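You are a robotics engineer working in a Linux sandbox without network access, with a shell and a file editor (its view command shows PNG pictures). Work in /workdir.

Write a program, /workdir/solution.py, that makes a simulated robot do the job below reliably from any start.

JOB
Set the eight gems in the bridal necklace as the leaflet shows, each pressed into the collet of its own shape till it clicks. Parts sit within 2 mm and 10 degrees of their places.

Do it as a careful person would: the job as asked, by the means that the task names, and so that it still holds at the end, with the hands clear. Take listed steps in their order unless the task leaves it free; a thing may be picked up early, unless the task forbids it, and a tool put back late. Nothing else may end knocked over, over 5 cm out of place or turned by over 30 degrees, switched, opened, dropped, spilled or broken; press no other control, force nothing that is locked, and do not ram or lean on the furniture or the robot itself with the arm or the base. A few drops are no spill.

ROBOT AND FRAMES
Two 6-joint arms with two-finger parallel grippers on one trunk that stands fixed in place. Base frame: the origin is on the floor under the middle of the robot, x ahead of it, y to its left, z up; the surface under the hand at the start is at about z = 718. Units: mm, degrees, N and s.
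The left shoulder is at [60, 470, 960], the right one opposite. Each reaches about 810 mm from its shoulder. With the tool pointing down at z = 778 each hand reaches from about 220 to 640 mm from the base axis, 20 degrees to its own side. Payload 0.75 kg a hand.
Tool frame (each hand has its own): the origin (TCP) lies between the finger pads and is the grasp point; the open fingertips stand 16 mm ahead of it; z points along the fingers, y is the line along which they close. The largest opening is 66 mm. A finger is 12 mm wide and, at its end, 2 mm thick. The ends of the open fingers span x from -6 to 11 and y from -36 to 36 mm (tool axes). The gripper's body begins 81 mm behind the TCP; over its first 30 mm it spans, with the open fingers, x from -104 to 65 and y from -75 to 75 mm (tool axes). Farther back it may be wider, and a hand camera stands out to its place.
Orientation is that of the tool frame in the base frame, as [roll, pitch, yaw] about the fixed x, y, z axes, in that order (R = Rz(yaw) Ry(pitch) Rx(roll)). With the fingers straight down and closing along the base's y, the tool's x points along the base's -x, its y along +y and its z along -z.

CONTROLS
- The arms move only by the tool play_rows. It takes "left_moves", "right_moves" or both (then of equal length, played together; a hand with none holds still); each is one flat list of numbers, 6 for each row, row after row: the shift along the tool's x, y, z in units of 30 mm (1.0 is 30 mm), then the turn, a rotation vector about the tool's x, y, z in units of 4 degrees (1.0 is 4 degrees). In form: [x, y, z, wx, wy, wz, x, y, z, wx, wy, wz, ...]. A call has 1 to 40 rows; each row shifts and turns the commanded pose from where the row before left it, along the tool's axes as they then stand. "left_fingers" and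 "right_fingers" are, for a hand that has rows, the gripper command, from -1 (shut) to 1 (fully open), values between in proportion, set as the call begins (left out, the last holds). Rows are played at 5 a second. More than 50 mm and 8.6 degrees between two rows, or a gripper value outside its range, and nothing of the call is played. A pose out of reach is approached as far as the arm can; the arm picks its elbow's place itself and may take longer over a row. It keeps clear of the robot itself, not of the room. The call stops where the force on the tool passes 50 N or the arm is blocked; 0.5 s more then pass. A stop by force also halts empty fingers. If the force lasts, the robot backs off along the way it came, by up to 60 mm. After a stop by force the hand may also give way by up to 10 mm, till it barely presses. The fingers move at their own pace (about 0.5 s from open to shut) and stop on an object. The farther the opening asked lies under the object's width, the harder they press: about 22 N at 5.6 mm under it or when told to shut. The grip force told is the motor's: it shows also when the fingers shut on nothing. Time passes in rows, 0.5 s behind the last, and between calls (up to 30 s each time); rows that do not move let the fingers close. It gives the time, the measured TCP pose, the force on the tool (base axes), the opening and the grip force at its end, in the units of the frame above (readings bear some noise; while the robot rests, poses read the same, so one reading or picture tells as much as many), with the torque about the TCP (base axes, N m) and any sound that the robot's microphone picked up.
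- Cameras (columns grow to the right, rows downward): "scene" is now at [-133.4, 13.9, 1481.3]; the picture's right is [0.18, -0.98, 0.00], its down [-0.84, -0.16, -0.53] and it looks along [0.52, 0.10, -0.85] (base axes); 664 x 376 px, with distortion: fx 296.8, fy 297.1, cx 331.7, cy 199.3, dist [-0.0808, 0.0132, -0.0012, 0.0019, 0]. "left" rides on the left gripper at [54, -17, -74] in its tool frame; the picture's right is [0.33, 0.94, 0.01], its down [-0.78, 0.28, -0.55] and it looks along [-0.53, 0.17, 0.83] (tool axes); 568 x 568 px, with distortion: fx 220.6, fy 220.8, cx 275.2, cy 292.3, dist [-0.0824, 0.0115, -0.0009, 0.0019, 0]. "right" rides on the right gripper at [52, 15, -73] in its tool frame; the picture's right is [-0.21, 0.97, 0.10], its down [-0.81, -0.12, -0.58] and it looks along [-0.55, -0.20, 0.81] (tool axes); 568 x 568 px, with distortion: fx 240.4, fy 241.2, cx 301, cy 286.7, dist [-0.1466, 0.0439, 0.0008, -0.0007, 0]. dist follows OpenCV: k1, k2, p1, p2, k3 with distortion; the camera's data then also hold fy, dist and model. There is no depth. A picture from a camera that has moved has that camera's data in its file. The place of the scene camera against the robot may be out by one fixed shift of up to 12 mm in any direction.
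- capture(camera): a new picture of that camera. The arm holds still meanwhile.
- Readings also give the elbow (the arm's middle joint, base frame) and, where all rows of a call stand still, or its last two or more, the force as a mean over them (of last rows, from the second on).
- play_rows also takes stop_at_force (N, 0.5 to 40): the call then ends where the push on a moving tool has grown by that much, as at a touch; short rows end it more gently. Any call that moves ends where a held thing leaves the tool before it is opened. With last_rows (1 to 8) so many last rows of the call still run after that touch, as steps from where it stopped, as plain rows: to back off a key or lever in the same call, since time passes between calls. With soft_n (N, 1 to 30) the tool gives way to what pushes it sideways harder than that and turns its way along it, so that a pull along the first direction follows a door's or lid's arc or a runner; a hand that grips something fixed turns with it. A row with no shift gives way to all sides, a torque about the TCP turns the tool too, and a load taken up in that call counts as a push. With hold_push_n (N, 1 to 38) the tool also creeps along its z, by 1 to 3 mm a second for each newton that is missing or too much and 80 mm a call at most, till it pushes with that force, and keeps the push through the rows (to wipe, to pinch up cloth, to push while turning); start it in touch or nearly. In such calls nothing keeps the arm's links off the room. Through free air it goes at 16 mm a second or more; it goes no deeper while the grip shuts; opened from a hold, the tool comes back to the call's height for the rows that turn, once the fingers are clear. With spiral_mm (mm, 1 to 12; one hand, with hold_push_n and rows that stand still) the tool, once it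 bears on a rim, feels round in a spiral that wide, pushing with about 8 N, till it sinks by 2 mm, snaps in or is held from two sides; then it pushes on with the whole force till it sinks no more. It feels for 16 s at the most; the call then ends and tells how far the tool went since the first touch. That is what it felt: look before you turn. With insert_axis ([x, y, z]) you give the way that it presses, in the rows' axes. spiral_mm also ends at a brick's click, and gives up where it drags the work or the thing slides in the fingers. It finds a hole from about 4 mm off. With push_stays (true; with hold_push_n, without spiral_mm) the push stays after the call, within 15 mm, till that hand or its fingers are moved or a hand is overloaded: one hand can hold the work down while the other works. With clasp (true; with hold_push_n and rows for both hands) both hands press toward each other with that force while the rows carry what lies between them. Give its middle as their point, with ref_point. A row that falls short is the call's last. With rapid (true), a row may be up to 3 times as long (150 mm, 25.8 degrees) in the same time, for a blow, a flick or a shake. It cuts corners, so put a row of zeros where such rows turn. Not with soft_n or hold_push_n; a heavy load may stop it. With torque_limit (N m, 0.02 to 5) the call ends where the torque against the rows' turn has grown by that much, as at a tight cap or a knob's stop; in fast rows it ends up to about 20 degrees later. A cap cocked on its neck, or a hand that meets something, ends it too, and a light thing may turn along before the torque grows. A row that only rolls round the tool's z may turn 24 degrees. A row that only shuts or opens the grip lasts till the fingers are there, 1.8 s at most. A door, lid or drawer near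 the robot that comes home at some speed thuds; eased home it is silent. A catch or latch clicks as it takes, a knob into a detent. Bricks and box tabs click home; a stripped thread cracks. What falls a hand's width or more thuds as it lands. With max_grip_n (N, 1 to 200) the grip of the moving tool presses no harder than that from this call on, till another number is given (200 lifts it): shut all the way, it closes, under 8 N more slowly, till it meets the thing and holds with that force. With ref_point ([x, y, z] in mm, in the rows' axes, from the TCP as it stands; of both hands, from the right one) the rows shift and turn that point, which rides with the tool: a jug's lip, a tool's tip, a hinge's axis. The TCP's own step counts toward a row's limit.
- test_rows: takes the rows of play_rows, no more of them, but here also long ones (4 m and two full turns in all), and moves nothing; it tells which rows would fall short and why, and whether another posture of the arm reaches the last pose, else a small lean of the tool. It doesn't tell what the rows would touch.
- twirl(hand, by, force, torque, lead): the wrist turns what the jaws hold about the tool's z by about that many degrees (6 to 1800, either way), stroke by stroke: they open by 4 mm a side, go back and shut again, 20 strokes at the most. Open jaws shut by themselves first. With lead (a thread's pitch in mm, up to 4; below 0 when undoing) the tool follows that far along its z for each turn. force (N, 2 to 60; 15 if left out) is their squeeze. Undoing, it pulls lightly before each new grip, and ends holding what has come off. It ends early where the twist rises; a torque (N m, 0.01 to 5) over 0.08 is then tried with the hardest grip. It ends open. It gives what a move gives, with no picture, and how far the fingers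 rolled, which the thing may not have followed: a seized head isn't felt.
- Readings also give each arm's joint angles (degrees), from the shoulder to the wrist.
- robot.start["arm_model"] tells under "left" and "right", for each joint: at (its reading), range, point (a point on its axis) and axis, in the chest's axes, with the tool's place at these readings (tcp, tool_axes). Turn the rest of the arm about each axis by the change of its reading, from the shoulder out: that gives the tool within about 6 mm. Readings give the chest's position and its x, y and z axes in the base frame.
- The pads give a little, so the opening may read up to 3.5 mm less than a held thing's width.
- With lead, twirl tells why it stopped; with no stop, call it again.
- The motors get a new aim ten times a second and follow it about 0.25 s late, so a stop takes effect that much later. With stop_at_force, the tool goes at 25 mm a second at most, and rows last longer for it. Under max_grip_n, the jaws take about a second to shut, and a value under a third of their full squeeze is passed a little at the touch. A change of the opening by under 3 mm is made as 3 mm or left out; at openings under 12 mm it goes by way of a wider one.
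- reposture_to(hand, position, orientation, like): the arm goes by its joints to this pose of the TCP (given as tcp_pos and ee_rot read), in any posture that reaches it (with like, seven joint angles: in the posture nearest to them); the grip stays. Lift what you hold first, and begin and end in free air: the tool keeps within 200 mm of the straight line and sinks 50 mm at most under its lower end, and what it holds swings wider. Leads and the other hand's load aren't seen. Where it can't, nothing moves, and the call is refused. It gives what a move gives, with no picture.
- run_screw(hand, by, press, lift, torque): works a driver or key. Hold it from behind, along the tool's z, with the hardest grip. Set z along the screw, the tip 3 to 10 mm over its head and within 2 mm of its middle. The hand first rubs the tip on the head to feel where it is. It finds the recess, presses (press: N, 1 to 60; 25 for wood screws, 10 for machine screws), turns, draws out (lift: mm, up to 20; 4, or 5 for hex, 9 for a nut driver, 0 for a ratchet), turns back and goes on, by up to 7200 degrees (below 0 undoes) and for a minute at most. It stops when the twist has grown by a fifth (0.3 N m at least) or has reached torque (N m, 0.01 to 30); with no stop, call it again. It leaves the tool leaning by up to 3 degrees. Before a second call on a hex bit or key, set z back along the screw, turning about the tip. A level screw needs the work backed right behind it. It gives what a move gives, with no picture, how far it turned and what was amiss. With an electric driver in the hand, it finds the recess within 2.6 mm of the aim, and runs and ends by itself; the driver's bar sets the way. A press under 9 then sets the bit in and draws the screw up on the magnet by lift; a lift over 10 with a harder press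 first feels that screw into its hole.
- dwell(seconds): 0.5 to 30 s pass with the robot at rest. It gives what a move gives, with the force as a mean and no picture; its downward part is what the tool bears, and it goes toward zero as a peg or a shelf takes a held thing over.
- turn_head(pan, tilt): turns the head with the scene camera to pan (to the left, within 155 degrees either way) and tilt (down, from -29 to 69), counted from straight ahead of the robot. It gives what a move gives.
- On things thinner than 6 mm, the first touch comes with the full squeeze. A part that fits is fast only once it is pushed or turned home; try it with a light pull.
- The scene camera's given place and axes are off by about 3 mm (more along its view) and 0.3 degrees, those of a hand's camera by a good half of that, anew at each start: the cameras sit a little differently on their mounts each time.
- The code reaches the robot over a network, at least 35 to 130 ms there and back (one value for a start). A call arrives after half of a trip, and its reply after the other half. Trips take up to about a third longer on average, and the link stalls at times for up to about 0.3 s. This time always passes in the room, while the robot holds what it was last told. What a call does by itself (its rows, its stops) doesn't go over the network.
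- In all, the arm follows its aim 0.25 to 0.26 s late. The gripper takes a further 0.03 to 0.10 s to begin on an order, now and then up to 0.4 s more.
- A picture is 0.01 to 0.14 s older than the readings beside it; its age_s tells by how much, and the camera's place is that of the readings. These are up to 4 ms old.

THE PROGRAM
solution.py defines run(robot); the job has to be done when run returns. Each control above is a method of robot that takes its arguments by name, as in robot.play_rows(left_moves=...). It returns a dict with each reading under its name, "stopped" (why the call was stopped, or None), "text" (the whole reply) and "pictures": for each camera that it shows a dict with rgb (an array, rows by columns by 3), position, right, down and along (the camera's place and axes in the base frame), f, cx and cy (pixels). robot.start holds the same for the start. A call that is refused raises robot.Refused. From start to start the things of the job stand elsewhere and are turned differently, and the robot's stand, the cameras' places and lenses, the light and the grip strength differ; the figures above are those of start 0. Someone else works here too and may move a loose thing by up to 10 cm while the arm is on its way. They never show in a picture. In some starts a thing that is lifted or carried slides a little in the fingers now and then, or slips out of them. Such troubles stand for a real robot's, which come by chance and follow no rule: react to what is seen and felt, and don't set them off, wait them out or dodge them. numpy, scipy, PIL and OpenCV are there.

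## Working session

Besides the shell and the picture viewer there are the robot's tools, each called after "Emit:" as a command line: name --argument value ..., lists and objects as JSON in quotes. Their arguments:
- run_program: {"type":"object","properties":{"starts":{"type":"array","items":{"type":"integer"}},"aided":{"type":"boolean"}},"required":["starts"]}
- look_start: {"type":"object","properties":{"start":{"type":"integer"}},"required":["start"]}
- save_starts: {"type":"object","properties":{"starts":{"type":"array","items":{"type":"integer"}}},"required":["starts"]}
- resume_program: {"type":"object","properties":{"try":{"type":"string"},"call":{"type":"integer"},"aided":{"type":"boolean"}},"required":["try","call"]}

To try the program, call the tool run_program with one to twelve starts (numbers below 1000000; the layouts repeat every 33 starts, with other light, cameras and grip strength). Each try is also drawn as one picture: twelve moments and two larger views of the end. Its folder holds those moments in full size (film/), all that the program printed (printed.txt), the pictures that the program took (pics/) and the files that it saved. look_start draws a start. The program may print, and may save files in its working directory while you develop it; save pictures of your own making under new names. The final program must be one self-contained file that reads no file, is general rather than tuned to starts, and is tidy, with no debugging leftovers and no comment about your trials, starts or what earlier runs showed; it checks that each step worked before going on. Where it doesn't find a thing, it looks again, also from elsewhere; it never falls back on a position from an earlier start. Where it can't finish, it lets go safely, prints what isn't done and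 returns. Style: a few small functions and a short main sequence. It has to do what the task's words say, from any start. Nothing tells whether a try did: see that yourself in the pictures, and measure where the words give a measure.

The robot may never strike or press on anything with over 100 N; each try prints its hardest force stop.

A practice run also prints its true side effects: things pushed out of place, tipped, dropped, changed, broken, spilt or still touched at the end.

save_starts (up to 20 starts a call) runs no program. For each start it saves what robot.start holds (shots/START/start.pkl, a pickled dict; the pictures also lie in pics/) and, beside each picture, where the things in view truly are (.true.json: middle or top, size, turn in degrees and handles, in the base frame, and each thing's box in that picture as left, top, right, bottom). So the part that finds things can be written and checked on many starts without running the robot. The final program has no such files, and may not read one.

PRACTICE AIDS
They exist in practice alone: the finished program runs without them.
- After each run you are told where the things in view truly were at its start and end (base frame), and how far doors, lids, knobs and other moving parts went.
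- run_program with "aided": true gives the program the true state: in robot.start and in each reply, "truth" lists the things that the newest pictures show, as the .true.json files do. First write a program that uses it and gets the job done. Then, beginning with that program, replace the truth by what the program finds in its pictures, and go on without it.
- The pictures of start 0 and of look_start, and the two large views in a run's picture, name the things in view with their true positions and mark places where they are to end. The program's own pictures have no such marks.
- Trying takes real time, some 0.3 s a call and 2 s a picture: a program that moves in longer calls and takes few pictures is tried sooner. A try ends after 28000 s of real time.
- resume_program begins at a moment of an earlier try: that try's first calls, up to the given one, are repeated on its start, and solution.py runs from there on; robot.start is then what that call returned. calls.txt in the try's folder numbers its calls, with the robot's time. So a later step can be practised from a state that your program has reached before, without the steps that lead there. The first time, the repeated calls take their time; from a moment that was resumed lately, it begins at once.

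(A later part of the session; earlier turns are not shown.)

```bash
cd /workdir && sed -n 420,960p solution.py
```

```text
def find_pearls(view, pose):
    """The seed pearls that show near their expected places, and their pixels."""
    sight = unit(PEARLS - inv(pose)[:3, 3])
    across = unit(np.cross(sight, (0, 1, 0)))
    up = np.cross(sight, across)
    a, b = np.meshgrid(*[np.linspace(-6, 6, 25)] * 2)
    patches = PEARLS[:, None, None] + a[..., None] * across[:, None, None] + b[..., None] * up[:, None, None]
    shade = 16 * np.sqrt(sample(view.rgb, view.pixels(pose, patches))[..., 2])
    spot = ndimage.gaussian_filter(shade, (0, 2, 2)) - ndimage.gaussian_filter(shade, (0, 3.4, 3.4))
    n = np.arange(len(PEARLS))
    i, j = np.divmod(np.where(np.hypot(a, b) < 2.8, spot, -99).reshape(len(n), -1).argmax(1), 25)
    peak = spot[n, i, j]
    da = a[i, j] + 0.5 * peak_offset(spot[n, i, j - 1], peak, spot[n, i, j + 1])
    db = b[i, j] + 0.5 * peak_offset(spot[n, i - 1, j], peak, spot[n, i + 1, j])
    distinct = norm(np.gradient(view.pixels(pose, PEARLS), axis=0), axis=1) > 5
    found = view.shows(pose, PEARLS) & distinct & (peak > 6) & (np.hypot(da, db) < 2.2)
    return PEARLS[found], view.pixels(pose, PEARLS + da[:, None] * across + db[:, None] * up)[found]


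def fit_block(view, guess, tilt_doubt):
    """Refines the block's pose in the camera's axes; also gives the share of edges that agree."""
    x = np.zeros(7)
    for reach in (10, 7, 5, 3, 2.5, 2.5):
        pose = nudged(guess, x)
        points, sides = block_edges(pose, reach < 4)
        visible = view.shows(pose, points)
        if visible.sum() < 50:
            return pose, 0
        points, sides = points[visible], sides[visible]
        pixels, normals = picture_normals(view, pose, points, np.cross(sides, (0, 0, 1)), sides)
        steps = np.arange(-reach, reach + 0.01, 0.5)
        green = sample(view.rgb, pixels[:, None] + steps[:, None] * normals[:, None])[..., 1]
        offsets, strength = strongest(ndimage.gaussian_filter1d(green, 1, order=1, mode="nearest"), steps, 2)
        found, edges = strength > 0, pixels + offsets[:, None] * normals
        pearls, spots = find_pearls(view, pose) if reach < 4 else (PEARLS[:0], np.zeros((0, 2)))

        def misfit(x):
            across = ((view.pixels(nudged(guess, x), points) - edges) * normals).sum(1) + x[6] - 0.2
            return np.r_[across[found], (view.pixels(nudged(guess, x), pearls) - spots).ravel()]

        x = robust_fit(misfit, [20, 20, 20, tilt_doubt, tilt_doubt, 6, 0.1], max(0.35, reach / 4 - 0.5), x)
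    return nudged(guess, x), (abs(misfit(x)[:found.sum()]) < 0.8).sum() / np.mean([found.sum(), len(points)])


def see_block(view, guess, shift, turn, tilt_doubt=3.0):
    """The block's pose in the camera's axes, or None where it does not show well enough."""
    def fit_from(start):
        pose, agreeing = fit_block(view, start, tilt_doubt)
        wrong_height = abs(inv(pose)[2, 3] - inv(guess)[2, 3]) > 3 + 18 * tilt_doubt
        return pose, agreeing - 0.25 * wrong_height

    fits = [fit_from(guess)]
    for wide, enough in ((False, 0.8), (True, 0.68)):
        if max(fit[1] for fit in fits) > enough:
            break
        start = search_block(view, guess, shift, range(-turn, turn + 1, 6), 3) if wide else guess
        fits.append(fit_from(search_block(view, start, 15, (-3, 0, 3), 1.5)))
        fits.append(fit_from(fits[-1][0]))
    pose, agreeing = max(fits, key=lambda fit: fit[1])
    return pose if agreeing > 0.68 else None


# ---------------------------------------------------------------- seeing a gem

def gilt(colours, ground=None):
    """How golden colours are, from 0 to 1; given the ground's colour, the glare of a mirrored lamp counts too."""
    hue, saturation, _ = cv2.split(cv2.cvtColor(colours, cv2.COLOR_RGB2HSV))
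    golden = np.clip((27 - abs(hue - 42)) / 8, 0, 1) * np.clip(4 * saturation - 1.2, 0, 1)
    if ground is None:
        return golden
    return np.minimum(golden + np.maximum(colours[..., 1] - max(ground[1] + 12, 175), 0) / 25, 1)


def ground_at(view, level):
    colours, valid = view.from_above(level, *[np.arange(-26, 27, 2)] * 2, 0)
    return np.median(colours[valid | ~valid.any()], 0)


def tinted(view, kind, level):
    """An image in which such a gem is bright, and the table, gold or velvet round a level's origin less so."""
    if kind.tilt % 180:
        return 16 * norm(np.sqrt(view.rgb) - np.sqrt(ground_at(view, level)), axis=-1)
    if kind.tilt == 180:
        return 80 * cv2.GaussianBlur(gilt(view.rgb, ground_at(view, level)), (0, 0), 0.6)
    red, green, blue = np.moveaxis(view.rgb, -1, 0)
    if kind.colour == "white":
        warmth = np.sqrt(red + 5) - np.sqrt(blue + 5)
        return 16 * (np.sqrt(blue + 5) - 3 * abs(warmth - 1.4))
    tint = green - red if kind.colour == "green" else red - green - 0.6 * np.maximum(green - blue, 0)
    return 16 * np.sqrt(np.maximum(tint, 0) + 5)


def gilding_misfit(view, kind, pose):
    """The share of a gem's picture that is golden where it should be stone, or the other way round."""
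    own, rings = pose @ attitude(kind), gem_rings(kind)
    back, stone = (view.covered(own, np.concatenate(part)) for part in (rings[:2], rings[1:]))
    expected = back if inv(own)[2, 3] < GILT_Z else ~stone
    shown = (back | stone) & (view.free > 0)
    wrong = np.where(expected, 1 - gilt(view.rgb, ground_at(view, pose)), gilt(view.rgb))
    return wrong[shown].sum() / (shown.sum() + 1)


def gem_likeness(view, level, colour, reach, on_block):
    """How much each 2 mm cell of a level surface looks like the middle of a gem, and which are in view."""
    mixes = {"red": (10, -10, 0), "green": (-12, 12, 0), "white": (-2, 0, 6) if on_block else (16, 32, 32)}
    steps, radius = np.arange(-reach - 26, reach + 27, 2), np.hypot(*np.mgrid[-26:27:2, -26:27:2])
    colours, valid = view.from_above(level, steps, steps, 9.5)
    if colour == "gold":
        shade = 10 * gilt(colours, ground_at(view, level) if reach < 50 else None)
    else:
        shade = np.log(colours / 200 + 0.15) @ mixes[colour]

    def mean(image, inner, outer):
        ring = (radius >= inner) & (radius < outer)
        return correlate(valid * image, ring) / np.maximum(correlate(valid, ring), 1)

    contrast = np.maximum(mean(shade, 0, 7.5) - mean(shade, 10, 15), 0)
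    clutter = 1 if on_block else 1 + abs(mean(shade ** 2, 18, 26) - mean(shade, 18, 26) ** 2)
    valid = ndimage.minimum_filter(valid, 7)[13:-13, 13:-13]
    return valid * contrast ** 2 / (contrast ** 2 + 6 * clutter), valid


def peaks(score, least):
    """The places of a score grid's peaks, from its middle, the highest first."""
    cells = np.argwhere((score > least) & (score == ndimage.maximum_filter(score, 17)))
    return [2.0 * (cell[::-1] - len(score) // 2) for cell in sorted(cells, key=lambda cell: -score[tuple(cell)])]


def search_gem(view, image, corners, level, yaws, sizes):
    """The upright pose near the origin of a level surface at which a gem's outline matches best."""
    slope = np.stack([ndimage.gaussian_filter(image, 1, order) for order in ((0, 1), (1, 0))], -1)
    slope *= view.free[..., None] / np.sqrt(norm(slope, axis=-1, keepdims=True) + 1)
    places = at_height(np.mgrid[-5:5.1:0.625, -5:5.1:0.625].reshape(2, -1).T, 9.5)
    middles, tries = view.pixels(level, places), []
    for yaw in yaws:
        _, pixels, normals = outline_of(view, level @ flat(0, 0, 0, yaw), corners, 32)
        for size in sizes:
            along = sample(slope, middles[:, None] + (pixels - middles[len(places) // 2]) * size)
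            score = -np.einsum("ijk,jk->i", along, normals)
            tries.append((score.max(), *places[score.argmax()], yaw, size))
    *place, size = max(tries)[1:]
    return scaled(level @ flat(*place), 1 / size) @ flat(0, 0, -9.5)


def see_gem(view, kind, level, height_doubt):
    """A gem's pose in the camera's axes and the share of its outline that agrees."""
    image, corners = tinted(view, kind, level), gem_corners(kind)
    count = round(height_doubt / inv(level)[2, 3] / 0.035)
    guess = search_gem(view, image, corners, level, range(0, kind.repeat, 6), 1.035 ** np.arange(-count, count + 1))
    spreads = (10, 10, height_doubt, 1, 1, 15)
    if kind.tilt % 180:
        guess = min(guess, guess @ flat(0, 0, 0, 180), key=lambda pose: gilding_misfit(view, kind, pose))
    return fit_outline(view, image, [corners], guess, spreads, (3, 2.5, 2, 2), 0.25)


def see_back(views, poses, kind, reach):
    """An upside-down gem near the origin of a level that each view knows exactly, even against the gold.

    At the height of its back the views agree on a smooth, golden patch with a sharp rim.
    Gives how well they agree, and its pose on the level.
    """
    steps = np.arange(-reach - 20, reach + 21)
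    layers = [view.from_above(pose, steps, steps, TOP_Z) for view, pose in zip(views, poses)]

    def mean(feature):
        return sum(valid * feature(colours) for colours, valid in layers) / (sum(valid for _, valid in layers) + 0.3)

    gold = mean(lambda colours: gilt(colours, np.zeros(3))) ** 3 * np.minimum(4 * mean(gilt), 1)
    sharp = mean(lambda colours: np.minimum(norm(np.gradient(np.sqrt(colours), axis=(0, 1)), axis=(0, 3)), 1))
    tries = []
    for yaw in range(0, kind.repeat, 6):
        corners = apply(flat(20, 20, 0, yaw), gem_corners(kind))[:len(kind.outline), :2]
        back = cv2.fillPoly(np.zeros((41, 41), np.uint8), [np.int32(corners * 16)], 1, shift=4)
        inner, rim = cv2.erode(back, None, iterations=2), ndimage.binary_dilation(back) ^ ndimage.binary_erosion(back)
        score = correlate(gold, inner / inner.sum()) * correlate(sharp, rim / rim.sum() - inner / inner.sum())
        _, best, _, (x, y) = cv2.minMaxLoc(score)
        tries.append((best, x - reach, y - reach, yaw))
    best, x, y, yaw = max(tries)
    return np.clip(2.5 * (best - 0.15), 0, 1), flat(x, y, 0, yaw)


# ---------------------------------------------------------------- an arm

JOINTS = [0, 1, 3, 4, 5, 6]  # waist, shoulder, elbow, forearm roll, wrist pitch, wrist roll
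SLACK = np.array([0.15, 0.2, 0.42, 0.22, 0.28, 0.2])  # by how much friction makes each joint trail
SLACK_PER_MM = np.array([0, 0.0013, 0, 0, 0, 0])  # of reach
LOWEST, HIGHEST = np.array([-170, -100, 14, -100, 8, -174]), np.array([170, 69.8, 175, 100, 124, 174])
RUN_UP = np.array([0.25, 0.2, 0.4, 0.4, 0.4, 0.4])
STIFFNESS = np.array([5000, 4800, 5300, 4000, 6000, 4000])  # N mm per degree


def angle_about(axis, a, b):
    return np.degrees(np.arctan2(np.linalg.det([axis, a, b]), a @ b - (a @ axis) * (b @ axis)))


def rows_for(a, b, shift, turn):
    """How many rows it takes from one pose to another, at this shift or turn a row."""
    return max(norm(b[:3, 3] - a[:3, 3]) / shift, norm(rotvec(inv(a) @ b)) / turn)


class Linkage:
    """The kinematics of one arm."""

    def __init__(self, start, side):
        model = start["arm_model"][side]
        chest = frame(start["chest position"], np.transpose(start["chest axes"]))
        self.first, points, axes = (np.array(model[key], float)[JOINTS] for key in ("at", "point", "axis"))
        self.points, self.axes = apply(chest, points), unit(axes) @ chest[:3, :3].T
        self.first_pose = chest @ frame(model["tcp"], Rotation.from_matrix(model["tool_axes"]).inv().as_matrix())

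    def pose_at(self, joints):
        pose = np.eye(4)
        for turn, point in zip(rot(self.axes * (joints - self.first)[:, None]), self.points):
            pose = pose @ frame(point - turn @ point, turn)
        return pose @ self.first_pose

    def joints_for(self, pose):
        """Joint angles with the elbow up; the elbow comes out straight for a pose out of reach."""
        axes, (shoulder, elbow, wrist) = self.axes, self.points[[1, 2, 4]]
        motion = pose @ inv(self.first_pose)
        upper, fore, goal = elbow - shoulder, wrist - elbow, apply(motion, wrist) - shoulder
        turn = np.zeros(6)
        turn[0] = angle_about(axes[0], upper + fore, goal)
        bend = (goal @ goal - upper @ upper - fore @ fore) / (2 * norm(upper) * norm(fore))
        turn[2] = np.degrees(np.arccos(np.clip(bend, -1, 1))) - angle_about(axes[2], upper, fore)
        waist, bent = rot(axes[0] * turn[0]), rot(axes[2] * turn[2])
        turn[1] = angle_about(axes[1], upper + bent @ fore, waist.T @ goal)
        rest = (waist @ rot(axes[1] * turn[1]) @ bent).T @ motion[:3, :3]
        pitch, last = angle_about(axes[4], axes[3], axes[5]), rest @ axes[5]
        turn[4] = np.sign(pitch) * np.degrees(np.arccos(np.clip(axes[3] @ last, -1, 1))) - pitch
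        pitched = rot(axes[4] * turn[4])
        turn[3] = angle_about(axes[3], pitched @ axes[5], last)
        turn[5] = angle_about(axes[5], axes[4], (rot(axes[3] * turn[3]) @ pitched).T @ rest @ axes[4])
        return wrap(self.first + turn)

    def outward(self, place):
        return place[:2] - self.points[1, :2]


class Arm:
    """One arm with its camera. Its poses are the readings put right by what it has seen."""

    def __init__(self, robot, side, sounds):
        self.robot, self.side, self.reply = robot, side, robot.start
        self.links = Linkage(robot.start, side)
        self.told = self.aimed = self.links.first  # the last command, with and without the slack
        self.sense = np.zeros(6)  # the way each joint last turned
        self.sag = np.zeros(6)
        self.sightings, self.offsets = [], np.zeros(6)
        self.base = self.usual_base = np.eye(4)  # corrections that fit the last sighting, and all of them
        self.field = View(robot.start["pictures"][side])
        self.mount = inv(self.field.read) @ self.read_pose()
        self.mishaps = []  # poses at which something went wrong
        self.white = np.ones(3, np.float32)
        self.sounds = sounds  # what the collets were heard to do since the last gem was set

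    def reading(self, name):
        return np.array(self.reply[f"{self.side}_{name}"], float)

    def read_pose(self):
        axes = Rotation.from_euler("xyz", self.reading("ee_rot"), degrees=True).as_matrix()
        return frame(self.reading("tcp_pos"), axes)

    def joints(self):
        return self.links.joints_for(self.read_pose())

    def pose(self):
        return self.base @ self.links.pose_at(self.joints() + self.offsets)

    def joints_for(self, pose):
        return self.links.joints_for(inv(self.base) @ pose) - self.offsets

    def body(self):
        return np.r_[HOUSING, CAMERA + inv(self.mount)[:3, 3]]

    def room_to_stand(self, joints):
        """How far the hand stays from the robot's own stand, as the robot reckons it."""
        return (apply(self.links.pose_at(joints), np.r_[self.body(), GUARD])[:, ::2] - STAND).max(1).min()

    def is_at(self, pose):
        """Takes note of where the tool truly is, and learns by how much each joint's reading is off."""
        def misfit(x):
            errors = [inv(seen) @ flat(*x[6:]) @ self.links.pose_at(joints + x[:6]) for joints, seen in self.sightings]
            return np.ravel([[error[:3, 3], 4 * rotvec(error)] for error in errors])

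        joints = self.joints()
        self.sightings = [old for old in self.sightings if norm(old[0] - joints) > 10] + [(joints, pose)]
        x = robust_fit(misfit, [4] * 6 + [8, 8, 8, 0.5], 1.5, [*self.offsets, 0, 0, 0, 0])
        self.offsets, self.usual_base = x[:6], flat(*x[6:])
        self.base = pose @ inv(self.links.pose_at(joints + self.offsets))

    def listen(self, reply):
        self.sounds += re.findall("snap|click|pop", " ".join(re.findall("heard:(.*)", reply["text"])))
        return reply

    @property
    def clicked(self):
        return bool(self.sounds) and self.sounds[-1] != "pop"

    def send(self, commands, gap=None):
        """Plays joint commands as rows; gap is the opening to ask of the fingers."""
        poses = [self.links.pose_at(joints) for joints in [self.told, *commands]]
        steps = [inv(a) @ b for a, b in zip(poses, poses[1:])]
        call = {f"{self.side}_moves": np.ravel([[s[:3, 3] / 30, rotvec(s) / 4] for s in steps]).tolist()}
        if gap is not None:
            call[f"{self.side}_fingers"] = float(np.clip(gap / 33 - 1, -1, 1))
        self.reply = self.listen(self.robot.play_rows(**call))
        self.told = commands[-1]
        if self.reply["stopped"] or "out of reach" in self.reply["text"]:
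            self.told = self.joints()  # the robot takes its next rows from where the tool stands
            self.break_off(self.reply["stopped"] or "it fell short")

    def break_off(self, why):
        self.aimed = self.joints()
        self.sense = self.sag = np.zeros(6)
        raise Trouble(f"the {self.side} arm stopped: {why}")

    def follow(self, path, gap=None, trust=0.0):
        """Moves through joint angles, allowing for friction and sag; trust: how much to learn of the sag."""
        if np.any(path[-1] - self.sag < LOWEST) or np.any(path[-1] - self.sag > HIGHEST):
            raise Trouble(f"a pose is out of the {self.side} arm's reach")
        if self.room_to_stand(path[-1]) < 3:
            raise Trouble("a pose is too near the robot's stand")
        commands = [self.told]
        for joints in np.array(path) - self.sag:
            self.sense = np.clip(self.sense + (joints - self.aimed) / 0.1, -1, 1)
            self.aimed = joints
            reach = norm(self.links.outward(self.links.pose_at(joints)[:3, 3]))
            command = joints + self.sense * (SLACK + SLACK_PER_MM * reach)
            rows = rows_for(self.links.pose_at(commands[-1]), self.links.pose_at(command), 45, 8)
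            commands.extend(np.linspace(commands[-1], command, int(rows) + 2)[1:])
        for first in range(1, len(commands), 40):
            self.send(commands[first:first + 40], gap)
        self.sag = self.sag + trust * (self.joints() - path[-1])
        astray = rows_for(self.links.pose_at(self.aimed), self.read_pose(), 28, 5) > 1
        if trust and (astray or self.reading("force")[2] > 25):
            self.break_off("something is in its way")

    def move(self, *poses, gap=None, step=28):
        """Goes through the poses, the joints turning evenly and the height changing evenly between them."""
        path = [self.aimed + self.sag]
        for pose in poses:
            start, end = path[-1], self.joints_for(pose)
            rough = [self.links.pose_at(joints) for joints in np.linspace(start, end, 9)]
            rows = 8 * max(rows_for(a, b, step, 6) for a, b in zip(rough, rough[1:]))
            for share in np.linspace(0, 1, int(rows) + 2)[1:]:
                between = self.links.pose_at(start + share * (end - start))
                between[2, 3] = rough[0][2, 3] + share * (rough[-1][2, 3] - rough[0][2, 3])
                path.append(self.links.joints_for(between))
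        self.follow(path[1:], gap, trust=1)

    def settle(self, pose, within, tries=6):
        """Comes down onto a pose with the same run-up in every joint, till the reading agrees."""
        goal, above = self.joints_for(pose), self.joints_for(raised(pose, 3))
        back = above - RUN_UP * np.sign(goal - above + 0.01)
        for _ in range(tries):
            here = self.pose()
            start = self.joints_for(raised(here, max(pose[2, 3] + 3 - here[2, 3], 0)))
            self.follow([start, start, (start + back) / 2, back, back, (back + above) / 2, above, goal], trust=0.6)
            if norm((self.pose()[:3, 3] - pose[:3, 3]) / within) < 1:
                break

    def sink(self, depth):
        """Lowers the aim; gives how far the tool stays above it."""
        aim = self.links.pose_at(self.aimed + self.sag)
        self.follow([self.links.joints_for(raised(aim, -d)) for d in np.linspace(0, depth, int(depth / 4) + 2)[1:]])
        return self.read_pose()[2, 3] - aim[2, 3] + depth

    def touch_down(self, distance):
        """Goes down till the tool rests lightly on something that is about this far below it."""
        for depth in [distance + 3] + [2] * 7:
            if self.sink(depth) > 2.4:
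                return
        raise Trouble("felt nothing under the hand")

    def press(self, most):
        """Winds up the joints' springs to press straight down, harder till it clicks; then relaxes."""
        heights = [self.links.pose_at(self.joints() + step)[2, 3] for step in 0.01 * np.eye(7, 6)]
        per_newton = np.degrees(heights[6] - np.array(heights[:6])) / 0.01 / STIFFNESS
        start, force = self.told, 0
        while not self.clicked and self.reading("force")[2] < most - 2 and force < 1.5 * most:
            force += min(7, most - self.reading("force")[2])
            self.send(np.linspace(self.told, np.minimum(start + force * per_newton, HIGHEST), 3)[[1, 2, 2]])
        self.send(np.linspace(self.told, start, 5)[1:])

    def holds(self):
        return self.reading("finger_gap") > 8 and self.reading("finger_force") > 5

    def grip(self, gap):
        self.send([self.told] * 3, gap)

    def look(self):
        view = View(self.listen(self.robot.capture(camera=self.side))["pictures"][self.side])
        view.rgb /= self.white
        view.place = self.pose() @ inv(self.mount)
        for finger in finger_corners(self.reading("finger_gap")):
            view.hide(self.mount, finger[:12], 2)
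            view.hide(self.mount, finger[8:], 4)
        for piece in [piece for piece in STAND_EDGE if view.shows(inv(view.read), piece).any()]:
            view.hide(inv(view.read), piece, 0)
        return view


# ---------------------------------------------------------------- the map of the bench

TABLE_Z = 718  # roughly; the block tells it exactly
WORK_AREA = flat(450, 0, TABLE_Z)
# The rounds of a search for gems: how far ahead of and beside the block the hands pass,
# how far they turn to look back under the robot's stand, and how sure a find has to be.
SEARCHES = [(0, 160, 0, 0.3), (-45, 230, 0, 0.1), (-10, 190, 120, 0.1), (45, 80, 0, 0.02)]


class Gem:
    def __init__(self, kind, pose):
        self.kind, self.pose = kind, pose
        self.grasp = None  # the tool's pose in the gem's axes
        self.yaws = []  # as seen since the hand came over it
        self.presses_left = 2  # before it is taken out of its collet again
        self.in_doubt = False  # whether it needs a closer look


class Bench:
    """What is known of the work: the block's pose, the parts' size and where the gems are."""

    def __init__(self, robot):
        self.sounds = []
        self.arms = [Arm(robot, side, self.sounds) for side in ("left", "right")]
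        self.busy = list(self.arms)
        self.size, self.block = 1.0, WORK_AREA
        self.loose, self.filled = [], []
        self.decoys = []  # gems that were not where they seemed to be

    def in_view(self, view, pose):
        return scaled(inv(view.place) @ pose, 1 / self.size)

    def in_room(self, view, pose):
        return view.place @ scaled(pose, self.size)

    def on_block(self, x, y, z, yaw=0):
        return self.block @ scaled(flat(x, y, z, yaw), self.size)

    def block_place(self, points):
        return apply(inv(self.block), points) / self.size

    def is_on_block(self, pose):
        return pose[2, 3] > self.block[2, 3] + 20

    def is_on_necklace(self, pose):
        return self.block_place(pose[:3, 3])[2] > PLATE_Z

    def resting(self, pose):
        """The pose of a gem that lies level on whatever is under this pose."""
        x, y, _ = self.block_place(pose[:3, 3])
        inside = [cv2.pointPolygonTest(np.float32(outline), (x, y), True) for outline in (BLOCK, COLLAR, PENDANT)]
        z = LOOSE_Z if max(inside[1:]) > -6 else VELVET_Z * (inside[0] > 0)
        return self.on_block(x, y, z, yaw_of(pose) - yaw_of(self.block))

    def others(self, gem):
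        return [other for other in self.loose + self.set_gems() if other is not gem]

    def lose(self, gem, why):
        """Gives up the map of the loose gems, since it has proved wrong."""
        self.loose = []
        self.decoys.append(gem)
        raise Trouble(f"the {gem.kind.name} gem {why}")

    def open_seats(self, kind):
        return [seat for seat in kind.seats if seat not in self.filled]

    def set_gems(self):
        return [Gem(kind, self.on_block(*seat, PLATE_Z)) for kind in KINDS for seat in kind.seats
                if seat in self.filled]

    def make_way(self, arm=None):
        """Parks every arm but this one."""
        for other in self.busy:
            if other is not arm:
                here = other.pose()
                rest = frame((230, 370 if other.side == "left" else -370, TABLE_Z + 230), DOWN)
                other.move(raised(here, max(TABLE_Z + 90 - here[2, 3], 0)), rest)
        self.busy = [arm] if arm else []

    def look(self, arm):
        """A picture. Where the block shows in it, that corrects the arm's pose, or the block's if it was moved."""
        view = arm.look()
        free = view.free.copy()
        for gem in self.others(None):
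            view.hide(self.in_view(view, gem.pose), gem_corners(gem.kind), 4)
        guess = self.in_view(view, self.block)
        if view.shows(guess, PEARLS).mean() > 0.2:
            seen = see_block(view, guess, 120, 30, 0.15 + 3 / (1 + len(arm.sightings)) ** 2)
            if seen is not None:
                self.block_seen(arm, view, scaled(seen, self.size))
        view.free = free
        return view

    def block_seen(self, arm, view, seen):
        found = arm.usual_base @ inv(arm.base) @ view.place @ seen
        found = flat(*found[:2, 3], self.block[2, 3], yaw_of(found))
        if len(arm.sightings) > 2 and rows_for(self.block, found, 14, 2.5) > 1:
            for gem in self.loose:
                if self.is_on_block(gem.pose):
                    gem.pose = found @ inv(self.block) @ gem.pose
            self.block = found
        view.place, view.has_block = self.block @ inv(seen), True
        arm.is_at(view.place @ arm.mount)


def overlook(bench, arm, x, y, height, yaw=0):
    """Points the hand at a place on the table, leaning as far as the reach demands."""
    bench.make_way(arm)
    out = np.r_[unit(arm.links.outward(np.array([x, y]))), 0]
    across = np.cross(out, (0, 0, 1))
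    for back in range(0, 400, 10):
        axes = rot(across * min(back / 3, 30)) @ rot((0, 0, yaw)) @ DOWN
        pose = frame((x, y, TABLE_Z + height) - back * out, axes)
        if arm.joints_for(pose)[2] > 50:
            break
    arm.base = arm.usual_base
    arm.move(raised(arm.pose(), max(TABLE_Z + 90 - arm.pose()[2, 3], 0)), pose, gap=40)


def calibrate_camera(arm, views):
    """Finds the camera's colour cast from the table and its true mounting from the fingertips."""
    steps = np.arange(-200, 200, 8)
    table = [view.from_above(inv(view.place) @ WORK_AREA, steps * 0.7, steps * 1.2, 0) for view in views]
    table = np.concatenate([colours[valid] for colours, valid in table]) + 1
    arm.white = np.median((table / table[:, 1:2])[table[:, 2] >= np.percentile(table[:, 2], 70)], 0)
    darkness = -np.max([view.rgb[..., 1] for view in views], 0)
    tips = [finger[:8] for finger in finger_corners(arm.reading("finger_gap"))]
    views[0].free[:] = 1
    arm.mount, _ = fit_outline(views[0], darkness, tips, arm.mount, (5, 5, 5, 0.3, 0.3, 0.3), (12, 8, 5, 3, 2.5), 4)
    arm.field.hide(arm.mount, np.concatenate(finger_corners(20)))


def block_sightings(bench, views):
    """The views that agree on where the block is, each with the block's pose in it."""
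    for first in views:
        seen = see_block(first, bench.in_view(first, WORK_AREA), 210, 180)
        if seen is not None:
            block = bench.in_room(first, seen)
```

```bash
cd /workdir && sed -n 960,1569p solution.py | cut -c1-125 | head -330
```

```text
            block = bench.in_room(first, seen)
            found = [(view, see_block(view, bench.in_view(view, block), 70, 18)) for view in views]
            found = [(view, pose) for view, pose in found if pose is not None]
            if len(found) > len(views) / 2:
                return found
    return []


def find_block(bench):
    """Places the block so that the camera places it implies match the arms' readings."""
    views = {arm: [] for arm in bench.arms}
    for places in ([(400, 130), (530, 30)], [(330, 0), (560, 200)]):
        for arm, sign in zip(bench.arms, (1, -1)):
            for x, y in places:
                overlook(bench, arm, x, sign * y, 270)
                views[arm].append(arm.look())
        found = block_sightings(bench, sum(views.values(), []))
        if found:
            break
    else:
        raise Missing("the necklace is not to be seen")

    def misfit(x):
        return np.ravel([apply(flat(*x[:4]), x[4] * inv(seen)[:3, 3]) - view.place[:3, 3] for view, seen in found])

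    rough = bench.in_room(*found[0])
    *place, bench.size = least_squares(misfit, [*rough[:3, 3], yaw_of(rough), 1]).x
    bench.block = flat(*place)
    for arm in bench.arms:
        calibrate_camera(arm, views[arm])


def confined(bench, view, level):
    """The view of only where a loose gem may be: on the table or on the block's top, as the level is."""
    part = copy.copy(view)
    part.free = view.free.copy()
    part.hide(bench.in_view(view, bench.block), np.r_[at_height(BLOCK, 0), at_height(BLOCK, VELVET_Z - 2)], 2)
    if bench.is_on_block(level):
        part.free = view.free - part.free
    for gem in bench.set_gems():
        part.hide(bench.in_view(view, gem.pose), gem_corners(gem.kind))
    return part


def likeness_on(bench, view, level, colour, reach):
    part = confined(bench, view, level)
    return gem_likeness(part, bench.in_view(view, level), colour, reach, bench.is_on_block(level))


def see_gem_near(bench, view, kind, level, reach, height_doubt):
    """A gem near the origin of a level: how well its outline agrees, its likeness and its pose."""
    score = likeness_on(bench, view, level, kind.colour, reach)[0]
    part = view if bench.is_on_block(level) else confined(bench, view, level)
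    fits = []
    for x, y in peaks(score, 0.2)[:3] + [(0, 0)]:
        pose, agreeing = see_gem(part, kind, bench.in_view(view, level) @ flat(x, y), height_doubt)
        fits.append((agreeing, score[int(y + reach) // 2, int(x + reach) // 2], bench.in_room(view, pose)))
    best = max(fits, key=lambda fit: fit[0] + fit[1] / 2)
    return best


def identify(bench, views, kind, level, reach):
    """How well the views agree with a gem of this kind near the origin of a level, and that gem."""
    if kind.colour != "gold" or not bench.is_on_block(level):
        return identify_by_outline(bench, views, kind, level, reach)
    views = [view for view in views if view.has_block] or views
    level = bench.on_block(*bench.block_place(level[:3, 3])[:2], PLATE_Z)
    agreeing, pose = see_back([confined(bench, view, level) for view in views],
                              [bench.in_view(view, level) for view in views], kind, reach)
    gem = Gem(kind, bench.resting(level @ scaled(pose, bench.size)))
    if bench.is_on_necklace(gem.pose):
        return agreeing, gem
    return max((agreeing, gem), identify_by_outline(bench, views, kind, gem.pose, 2), key=lambda option: option[0])


def identify_by_outline(bench, views, kind, level, reach):
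    weights = np.array([(view.focal[0] / norm(view.place[:3, 3] - level[:3, 3])) ** 2 for view in views])
    shares, _, poses = zip(*(see_gem_near(bench, view, kind, level, reach, 1) for view in views))
    misfits = [gilding_misfit(view, kind, bench.in_view(view, pose)) for view, pose in zip(views, poses)]
    shares = np.maximum(shares - 1.5 * np.array(misfits), 0)
    best = np.argmax(shares ** 4 * weights * [1 + 2 * view.has_block for view in views])
    if kind.colour == "gold":
        weights *= shares + 0.05  # a dazzled view says nothing against it
    return np.average(shares, weights=weights), Gem(kind, bench.resting(poses[best]))


def spots(bench, views, colour):
    """Where to look for a gem of this colour: a level, how far round its origin, its votes, the views of it."""
    for height, reach in ((0, 400),) if colour == "gold" else ((0, 480), (VELVET_Z, 120)):
        grids = [likeness_on(bench, view, bench.on_block(0, 0, height), colour, reach) for view in views]
        votes = sum(valid * (ndimage.maximum_filter(score, 7) - 0.35) for score, valid in grids)
        votes = ndimage.gaussian_filter(votes, 1.5)
        for x, y in peaks(votes, 0.1)[:5]:
            cell = int(y + reach) // 2, int(x + reach) // 2
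            seen = [view for view, (_, valid) in zip(views, grids) if valid[cell]]
            yield bench.on_block(x, y, height), 10, votes[cell], seen or views
    if colour == "gold":
        yield bench.on_block(0, 0, VELVET_Z), 120, 2, views


def gems_in(bench, views, kinds, known=()):
    """The gems, beside the known ones, that the spots in the views may be, each with a measure of sureness."""
    for colour in sorted({kind.colour for kind in kinds}):
        for (level, reach, votes, seen), kind in itertools.product(spots(bench, views, colour), kinds):
            if kind.colour != colour or any(apart(gem.pose, level) < 14 for gem in known):
                continue
            agreeing, gem = identify(bench, seen, kind, level, reach)
            doubts = sum(decoy.kind.name == kind.name and apart(decoy.pose, gem.pose) < 12 for decoy in bench.decoys)
            gem.in_doubt = agreeing < 0.8 or bench.is_on_block(level)
            yield votes * agreeing ** 2 * (agreeing / 4 if bench.is_on_block(level) else 1) / 3 ** doubts, gem


def likeliest(bench, found, least):
    """One gem for each open collet as far as they go, no two at one place, chosen to be the surest together."""
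    names = [kind.name for kind in KINDS for _ in bench.open_seats(kind)]
    places = []
    for sureness, gem in sorted(found, key=lambda entry: -entry[0]):
        if sureness > least and all(apart(other.pose, gem.pose) > 14 for other in bench.set_gems()):
            if all(apart(pose, gem.pose) > 14 for pose, _ in places):
                places.append((gem.pose, {}))
            _, options = min(places, key=lambda place: apart(place[0], gem.pose))
            options.setdefault(gem.kind.name, (np.log(sureness / least), gem))
    table = [[options.get(name, (0, None)) for _, options in places] for name in names]
    pairs = linear_sum_assignment([[worth for worth, _ in row] for row in table], maximize=True)
    return [table[i][j][1] for j, i in sorted(zip(*pairs[::-1])) if table[i][j][1]]


def survey(bench):
    """Maps the loose gems from views round the block, and from further ones while any is missing."""
    views = []
    for shift, aside, turn, least in SEARCHES:
        for arm, sign in zip(bench.arms, (1, -1)):
            for ahead in (50, 140, -50, -150):
                overlook(bench, arm, *bench.block[:2, 3] + (ahead + shift, sign * aside), 210, -sign * turn)
                views.append(bench.look(arm))
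        kinds = [kind for kind in KINDS if bench.open_seats(kind)]
        found = list(gems_in(bench, views, kinds))
        known = [gem for gem in likeliest(bench, found, least) if not gem.in_doubt]
        kinds = [kind for kind in kinds if sum(gem.kind is kind for gem in known) < len(bench.open_seats(kind))]
        found += gems_in(bench, views, sum(map(fallen, kinds), []), known)
        bench.loose = likeliest(bench, found, least)
        if len(bench.loose) + len(bench.filled) == len(HOLES):
            return


# ---------------------------------------------------------------- planning

# A hold is a way to have a gem in the hand: across which of its directions, and how the hand leans.
Hold = namedtuple("Hold", "arm grip lean")
# A goal is where a hold puts the gem: to "set" it, or on the velvet to "rest" or "tip" it and take it anew.
Goal = namedtuple("Goal", "cost place purpose")
NOWHERE = Goal(np.inf, None, None)

LEANS = (-50, -46, -42, -38, -33, -28, -21, -14, -7, 0, 10, 20, 28, 34, 38, 41, 44)
RESTS = [(0, 45), (-60, -80), (60, -80), (-92, -62), (92, -62)]  # bare velvet
REGRIP_COST, HARD_TO_TAKE = 3, 9
PUSH = 45  # the longest push; on a longer one the gem would veer off the fingertips
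CARRY = 58  # height of the fingertips over the table on their way


def grasp_of(bench, kind, grip, lean):
    """The tool's pose in the axes of the gem that it holds."""
    tilt, turn = np.sin(np.radians(lean)), flat(0, 0, 0, grip - 90)
    waist = bench.size * kind.waist[1] * turn[1, 0]
    return turn @ frame((waist - 5 * tilt, 0, 4.5 + 3 * abs(tilt)), rot((0, lean, 0)) @ DOWN) @ frame(-TIP)


def touches(bench, point):
    """Each arm with each pose that has the lower edge of its shut fingertips at a point."""
    return [(arm, flat(*point, yaw) @ frame(axes=rot((0, lean, 0)) @ DOWN) @ frame((4 * np.sign(lean), 0, 0) - TIP))
            for arm in bench.arms for yaw in range(0, 360, 15) for lean in LEANS]


def width_of(bench, kind, grasp):
    return np.ptp(gem_corners(kind) @ grasp[:3, 1]) * bench.size


def lifted(bench, arm, pose):
    """The pose at carrying height, and clear of the edge of the robot's stand."""
    x, _, z = apply(pose, TIP)
    pose = flat(max(STAND[0] + 45 - x, 0), 0, max(bench.block[2, 3] + CARRY - z, 0)) @ pose
    lack = max(15 - arm.room_to_stand(arm.joints_for(pose)), 0) if x < 400 else 0
    return flat(lack, 0, lack) @ pose


def clearance(bench, arm, tool, gap, others):
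    """How far the hand and its line of sight stay from gems, block, table and what stands behind the work."""
    finger = np.r_[np.linspace(FINGER[:-4], FINGER[4:], 7).reshape(-1, 3), np.linspace(FINGER[1], KNUCKLE, 7)]
    body = arm.body()
    sight = np.linspace(inv(arm.mount)[:3, 3], TIP / 4, 15)
    points = apply(tool, np.concatenate([body, *finger_corners(gap, finger), sight, [TIP]]))
    heights = points[:, 2] - bench.block[2, 3]
    lowest = heights[:len(body)].min()
    if bench.is_on_block(tool @ frame(TIP)):
        gaps = [max(lowest - 45, (lowest - 40) / 4)]
    else:
        outside = abs(bench.block_place(points)) - (*BLOCK[0], VELVET_Z)
        outside = np.c_[outside, 0.7 * (outside[:, :2] + outside[:, 2:] + 5)].max(1)
        gaps = [lowest - 8, outside[:len(body)].min() / 2.5, outside.min()]
    for gem in others:
        near = apply(inv(gem.pose), points)
        gaps.append(np.maximum(norm(near[:, :2], axis=1) - norm(gem.kind.outline, axis=1).max(), near[:, 2] - 12).min())
    back = max(apply(tool, TIP)[0] + 35, bench.block[0, 3] + 125)
    return min(*gaps, (back + 0.5 * heights - points[:, 0]).min() / 3 + 6)


def strain(bench, arm, tool, gap, others):
    """The cost of working at a pose: near the joints' ends, in a tight place, or blind to the necklace."""
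    cost, there, over_block = 0, arm.joints_for(tool), bench.is_on_block(tool @ frame(TIP))
    pressing = there + (0, 4 if over_block else 1, 0, 0, 0, 0)
    for joints in (pressing, arm.joints_for(lifted(bench, arm, tool))):
        spare = np.minimum(joints - LOWEST, HIGHEST - joints) / (20, 12, 36, 60, 30, 25)
        if spare.min() < 0.05:
            return np.inf
        cost += 4 * (np.maximum(1 - spare, 0) ** 2).sum() + joints[1] / 300
    room = min(clearance(bench, arm, tool, gap, others), arm.room_to_stand(there) / 2 - 6)
    if room < -3:
        return np.inf
    if over_block:
        shown = arm.field.shows(scaled(arm.mount @ inv(tool) @ bench.block, 1 / bench.size), PEARLS)
        cost += 40 * max(0.5 - shown.mean(), 0) ** 2
    return cost + 0.12 * max(7 - room, 0) ** 2 + sum(2 * (rows_for(bad, tool, 70, 15) < 1) for bad in arm.mishaps)


def best_turn(bench, kind, hold, pose, tip, others):
    """The least cost of a hold on a gem at a pose, and the turn by the gem's symmetry that gives it."""
    grasp = grasp_of(bench, kind, hold.grip, hold.lean)
    gap = width_of(bench, kind, grasp) + 9
    awkward = (hold.lean / (30 if hold.lean > 0 else 22)) ** 2 + kind.grips[hold.grip]
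    return min((awkward + strain(bench, hold.arm, pose @ flat(0, 0, 0, turn) @ tip @ grasp, gap, others), turn)
               for turn in range(0, 360, kind.repeat))


def hold_costs(bench, gem, pose, tip=np.eye(4)):
    """The cost and turn of each hold on a gem, were it at this pose."""
    near = [other for other in bench.others(gem) if apart(other.pose, pose) < 190]
    holds = [Hold(*hold) for hold in itertools.product(bench.arms, gem.kind.grips, LEANS)]
    return {hold: best_turn(bench, gem.kind, hold, pose, tip, near) for hold in holds}


def improved(goals, costs, place, purpose, onward=0):
    """The best goal of each hold, with one more place to choose from."""
    *place, yaw = place
    return {hold: min(goals.get(hold, NOWHERE), Goal(cost + onward, (*place, yaw + turn), purpose),
                      key=lambda goal: goal.cost) for hold, (cost, turn) in costs.items()}


def cheapest(costs, goals):
    ways = [(cost + goals[hold].cost, hold, turn, goals[hold]) for hold, (cost, turn) in costs.items()]
    return min(ways, key=lambda way: way[0])


def plan(bench, gem, by_way_of_velvet=False):
    """The cheapest way to take a gem toward a collet: its cost, the hold, the turn to take it at, the goal."""
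    rests = [(*rest, VELVET_Z, yaw) for rest in RESTS for yaw in range(0, gem.kind.repeat, 30)]
    if gem.kind.tilt:
        ends, tip, purpose = rests, tipping(gem.kind), "tip"
    else:
        ends, tip, purpose = [(*seat, PLATE_Z, 0) for seat in bench.open_seats(gem.kind)], np.eye(4), "set"
    taking, goals = hold_costs(bench, gem, gem.pose), {}
    for place in ends:
        goals = improved(goals, hold_costs(bench, gem, bench.on_block(*place), tip), place, purpose)
    if by_way_of_velvet or cheapest(taking, goals)[0] > REGRIP_COST:
        resting = {place: hold_costs(bench, gem, bench.on_block(*place)) for place in rests}
        for last in (False, True):
            onward = {place: REGRIP_COST + cheapest(costs, goals)[0] for place, costs in resting.items()}
            goals = {} if last and by_way_of_velvet else goals
            for place, costs in resting.items():
                goals = improved(goals, costs, place, "rest", onward[place])
    return cheapest(taking, goals)


def can_slide(bench, gem, shift):
    """Whether the way over the table is clear of the block and the other gems."""
    way = np.linspace(gem.pose, shift @ gem.pose, 9)
    rooms = [norm(np.maximum(abs(bench.block_place(way[:, :3, 3])[:, :2]) - BLOCK[0], 0), axis=1)]
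    rooms += [np.array([apart(pose, other.pose) - 15 for pose in way]) for other in bench.others(gem)]
    return all(room.min() >= min(room[0], 20) for room in rooms)


def push_way(bench, gem, shift):
    """The steps from a gem's top to where the fingertips begin and end a push."""
    back = -unit(shift[:2, 3])
    edge = np.max((gem.kind.outline - gem.kind.waist) @ (back @ gem.pose[:2, :2])) * bench.size
    return np.array([flat(*(edge + 1.5) * back, -5), shift @ flat(*edge * back, -5)])


def plan_slide(bench, gem):
    """For a gem that is hard to take: an arm, its pose on the gem's top and a shift that makes it easier."""
    def taking(pose):
        return min(cost for cost, _ in hold_costs(bench, gem, pose).values())

    def touching(arm, touch, pose):
        return strain(bench, arm, pose @ touch, 0, others) / 2

    others = bench.others(gem)
    best = taking(gem.pose), None
    if best[0] < HARD_TO_TAKE or bench.is_on_block(gem.pose):
        return None
    top = np.r_[gem.kind.waist, gem_corners(gem.kind)[:, 2].max()] * bench.size
    ways = sorted(touches(bench, top), key=lambda way: touching(*way, gem.pose))[:10]
    for distance, heading in itertools.product((30, 60, 90), range(0, 360, 15)):
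        shift, first = (flat(*arc(far, [heading + yaw_of(bench.block)])[0]) for far in (distance, min(distance, PUSH)))
        if can_slide(bench, gem, shift):
            onward = taking(shift @ gem.pose) + distance / 60
            poses = np.linspace(*push_way(bench, gem, shift) @ gem.pose, 4)
            for way in ways:
                cost = onward + max(touching(*way, pose) for pose in poses)
                best = min(best, (cost, (*way, first)), key=lambda option: option[0])
    return best[1]


# ---------------------------------------------------------------- the work

def tip_height(arm):
    return apply(arm.pose(), np.concatenate(finger_corners(arm.reading("finger_gap"))))[:, 2].min()


def hover(bench, arm, pose, gap=None):
    """Rises and goes to the carrying height over a pose; the way is higher for a parked arm and by the stand."""
    parked = arm not in bench.busy
    bench.make_way(arm)
    arm.base = arm.usual_base
    here, there = lifted(bench, arm, arm.pose()), lifted(bench, arm, pose)
    by_stand = min(here[0, 3], there[0, 3]) < STAND[0] + 110
    arm.move(raised(here, 30 * by_stand), raised(there, 30 * (by_stand or parked)), there, gap=gap)


def look_at_necklace(bench, arm):
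    view = bench.look(arm)
```

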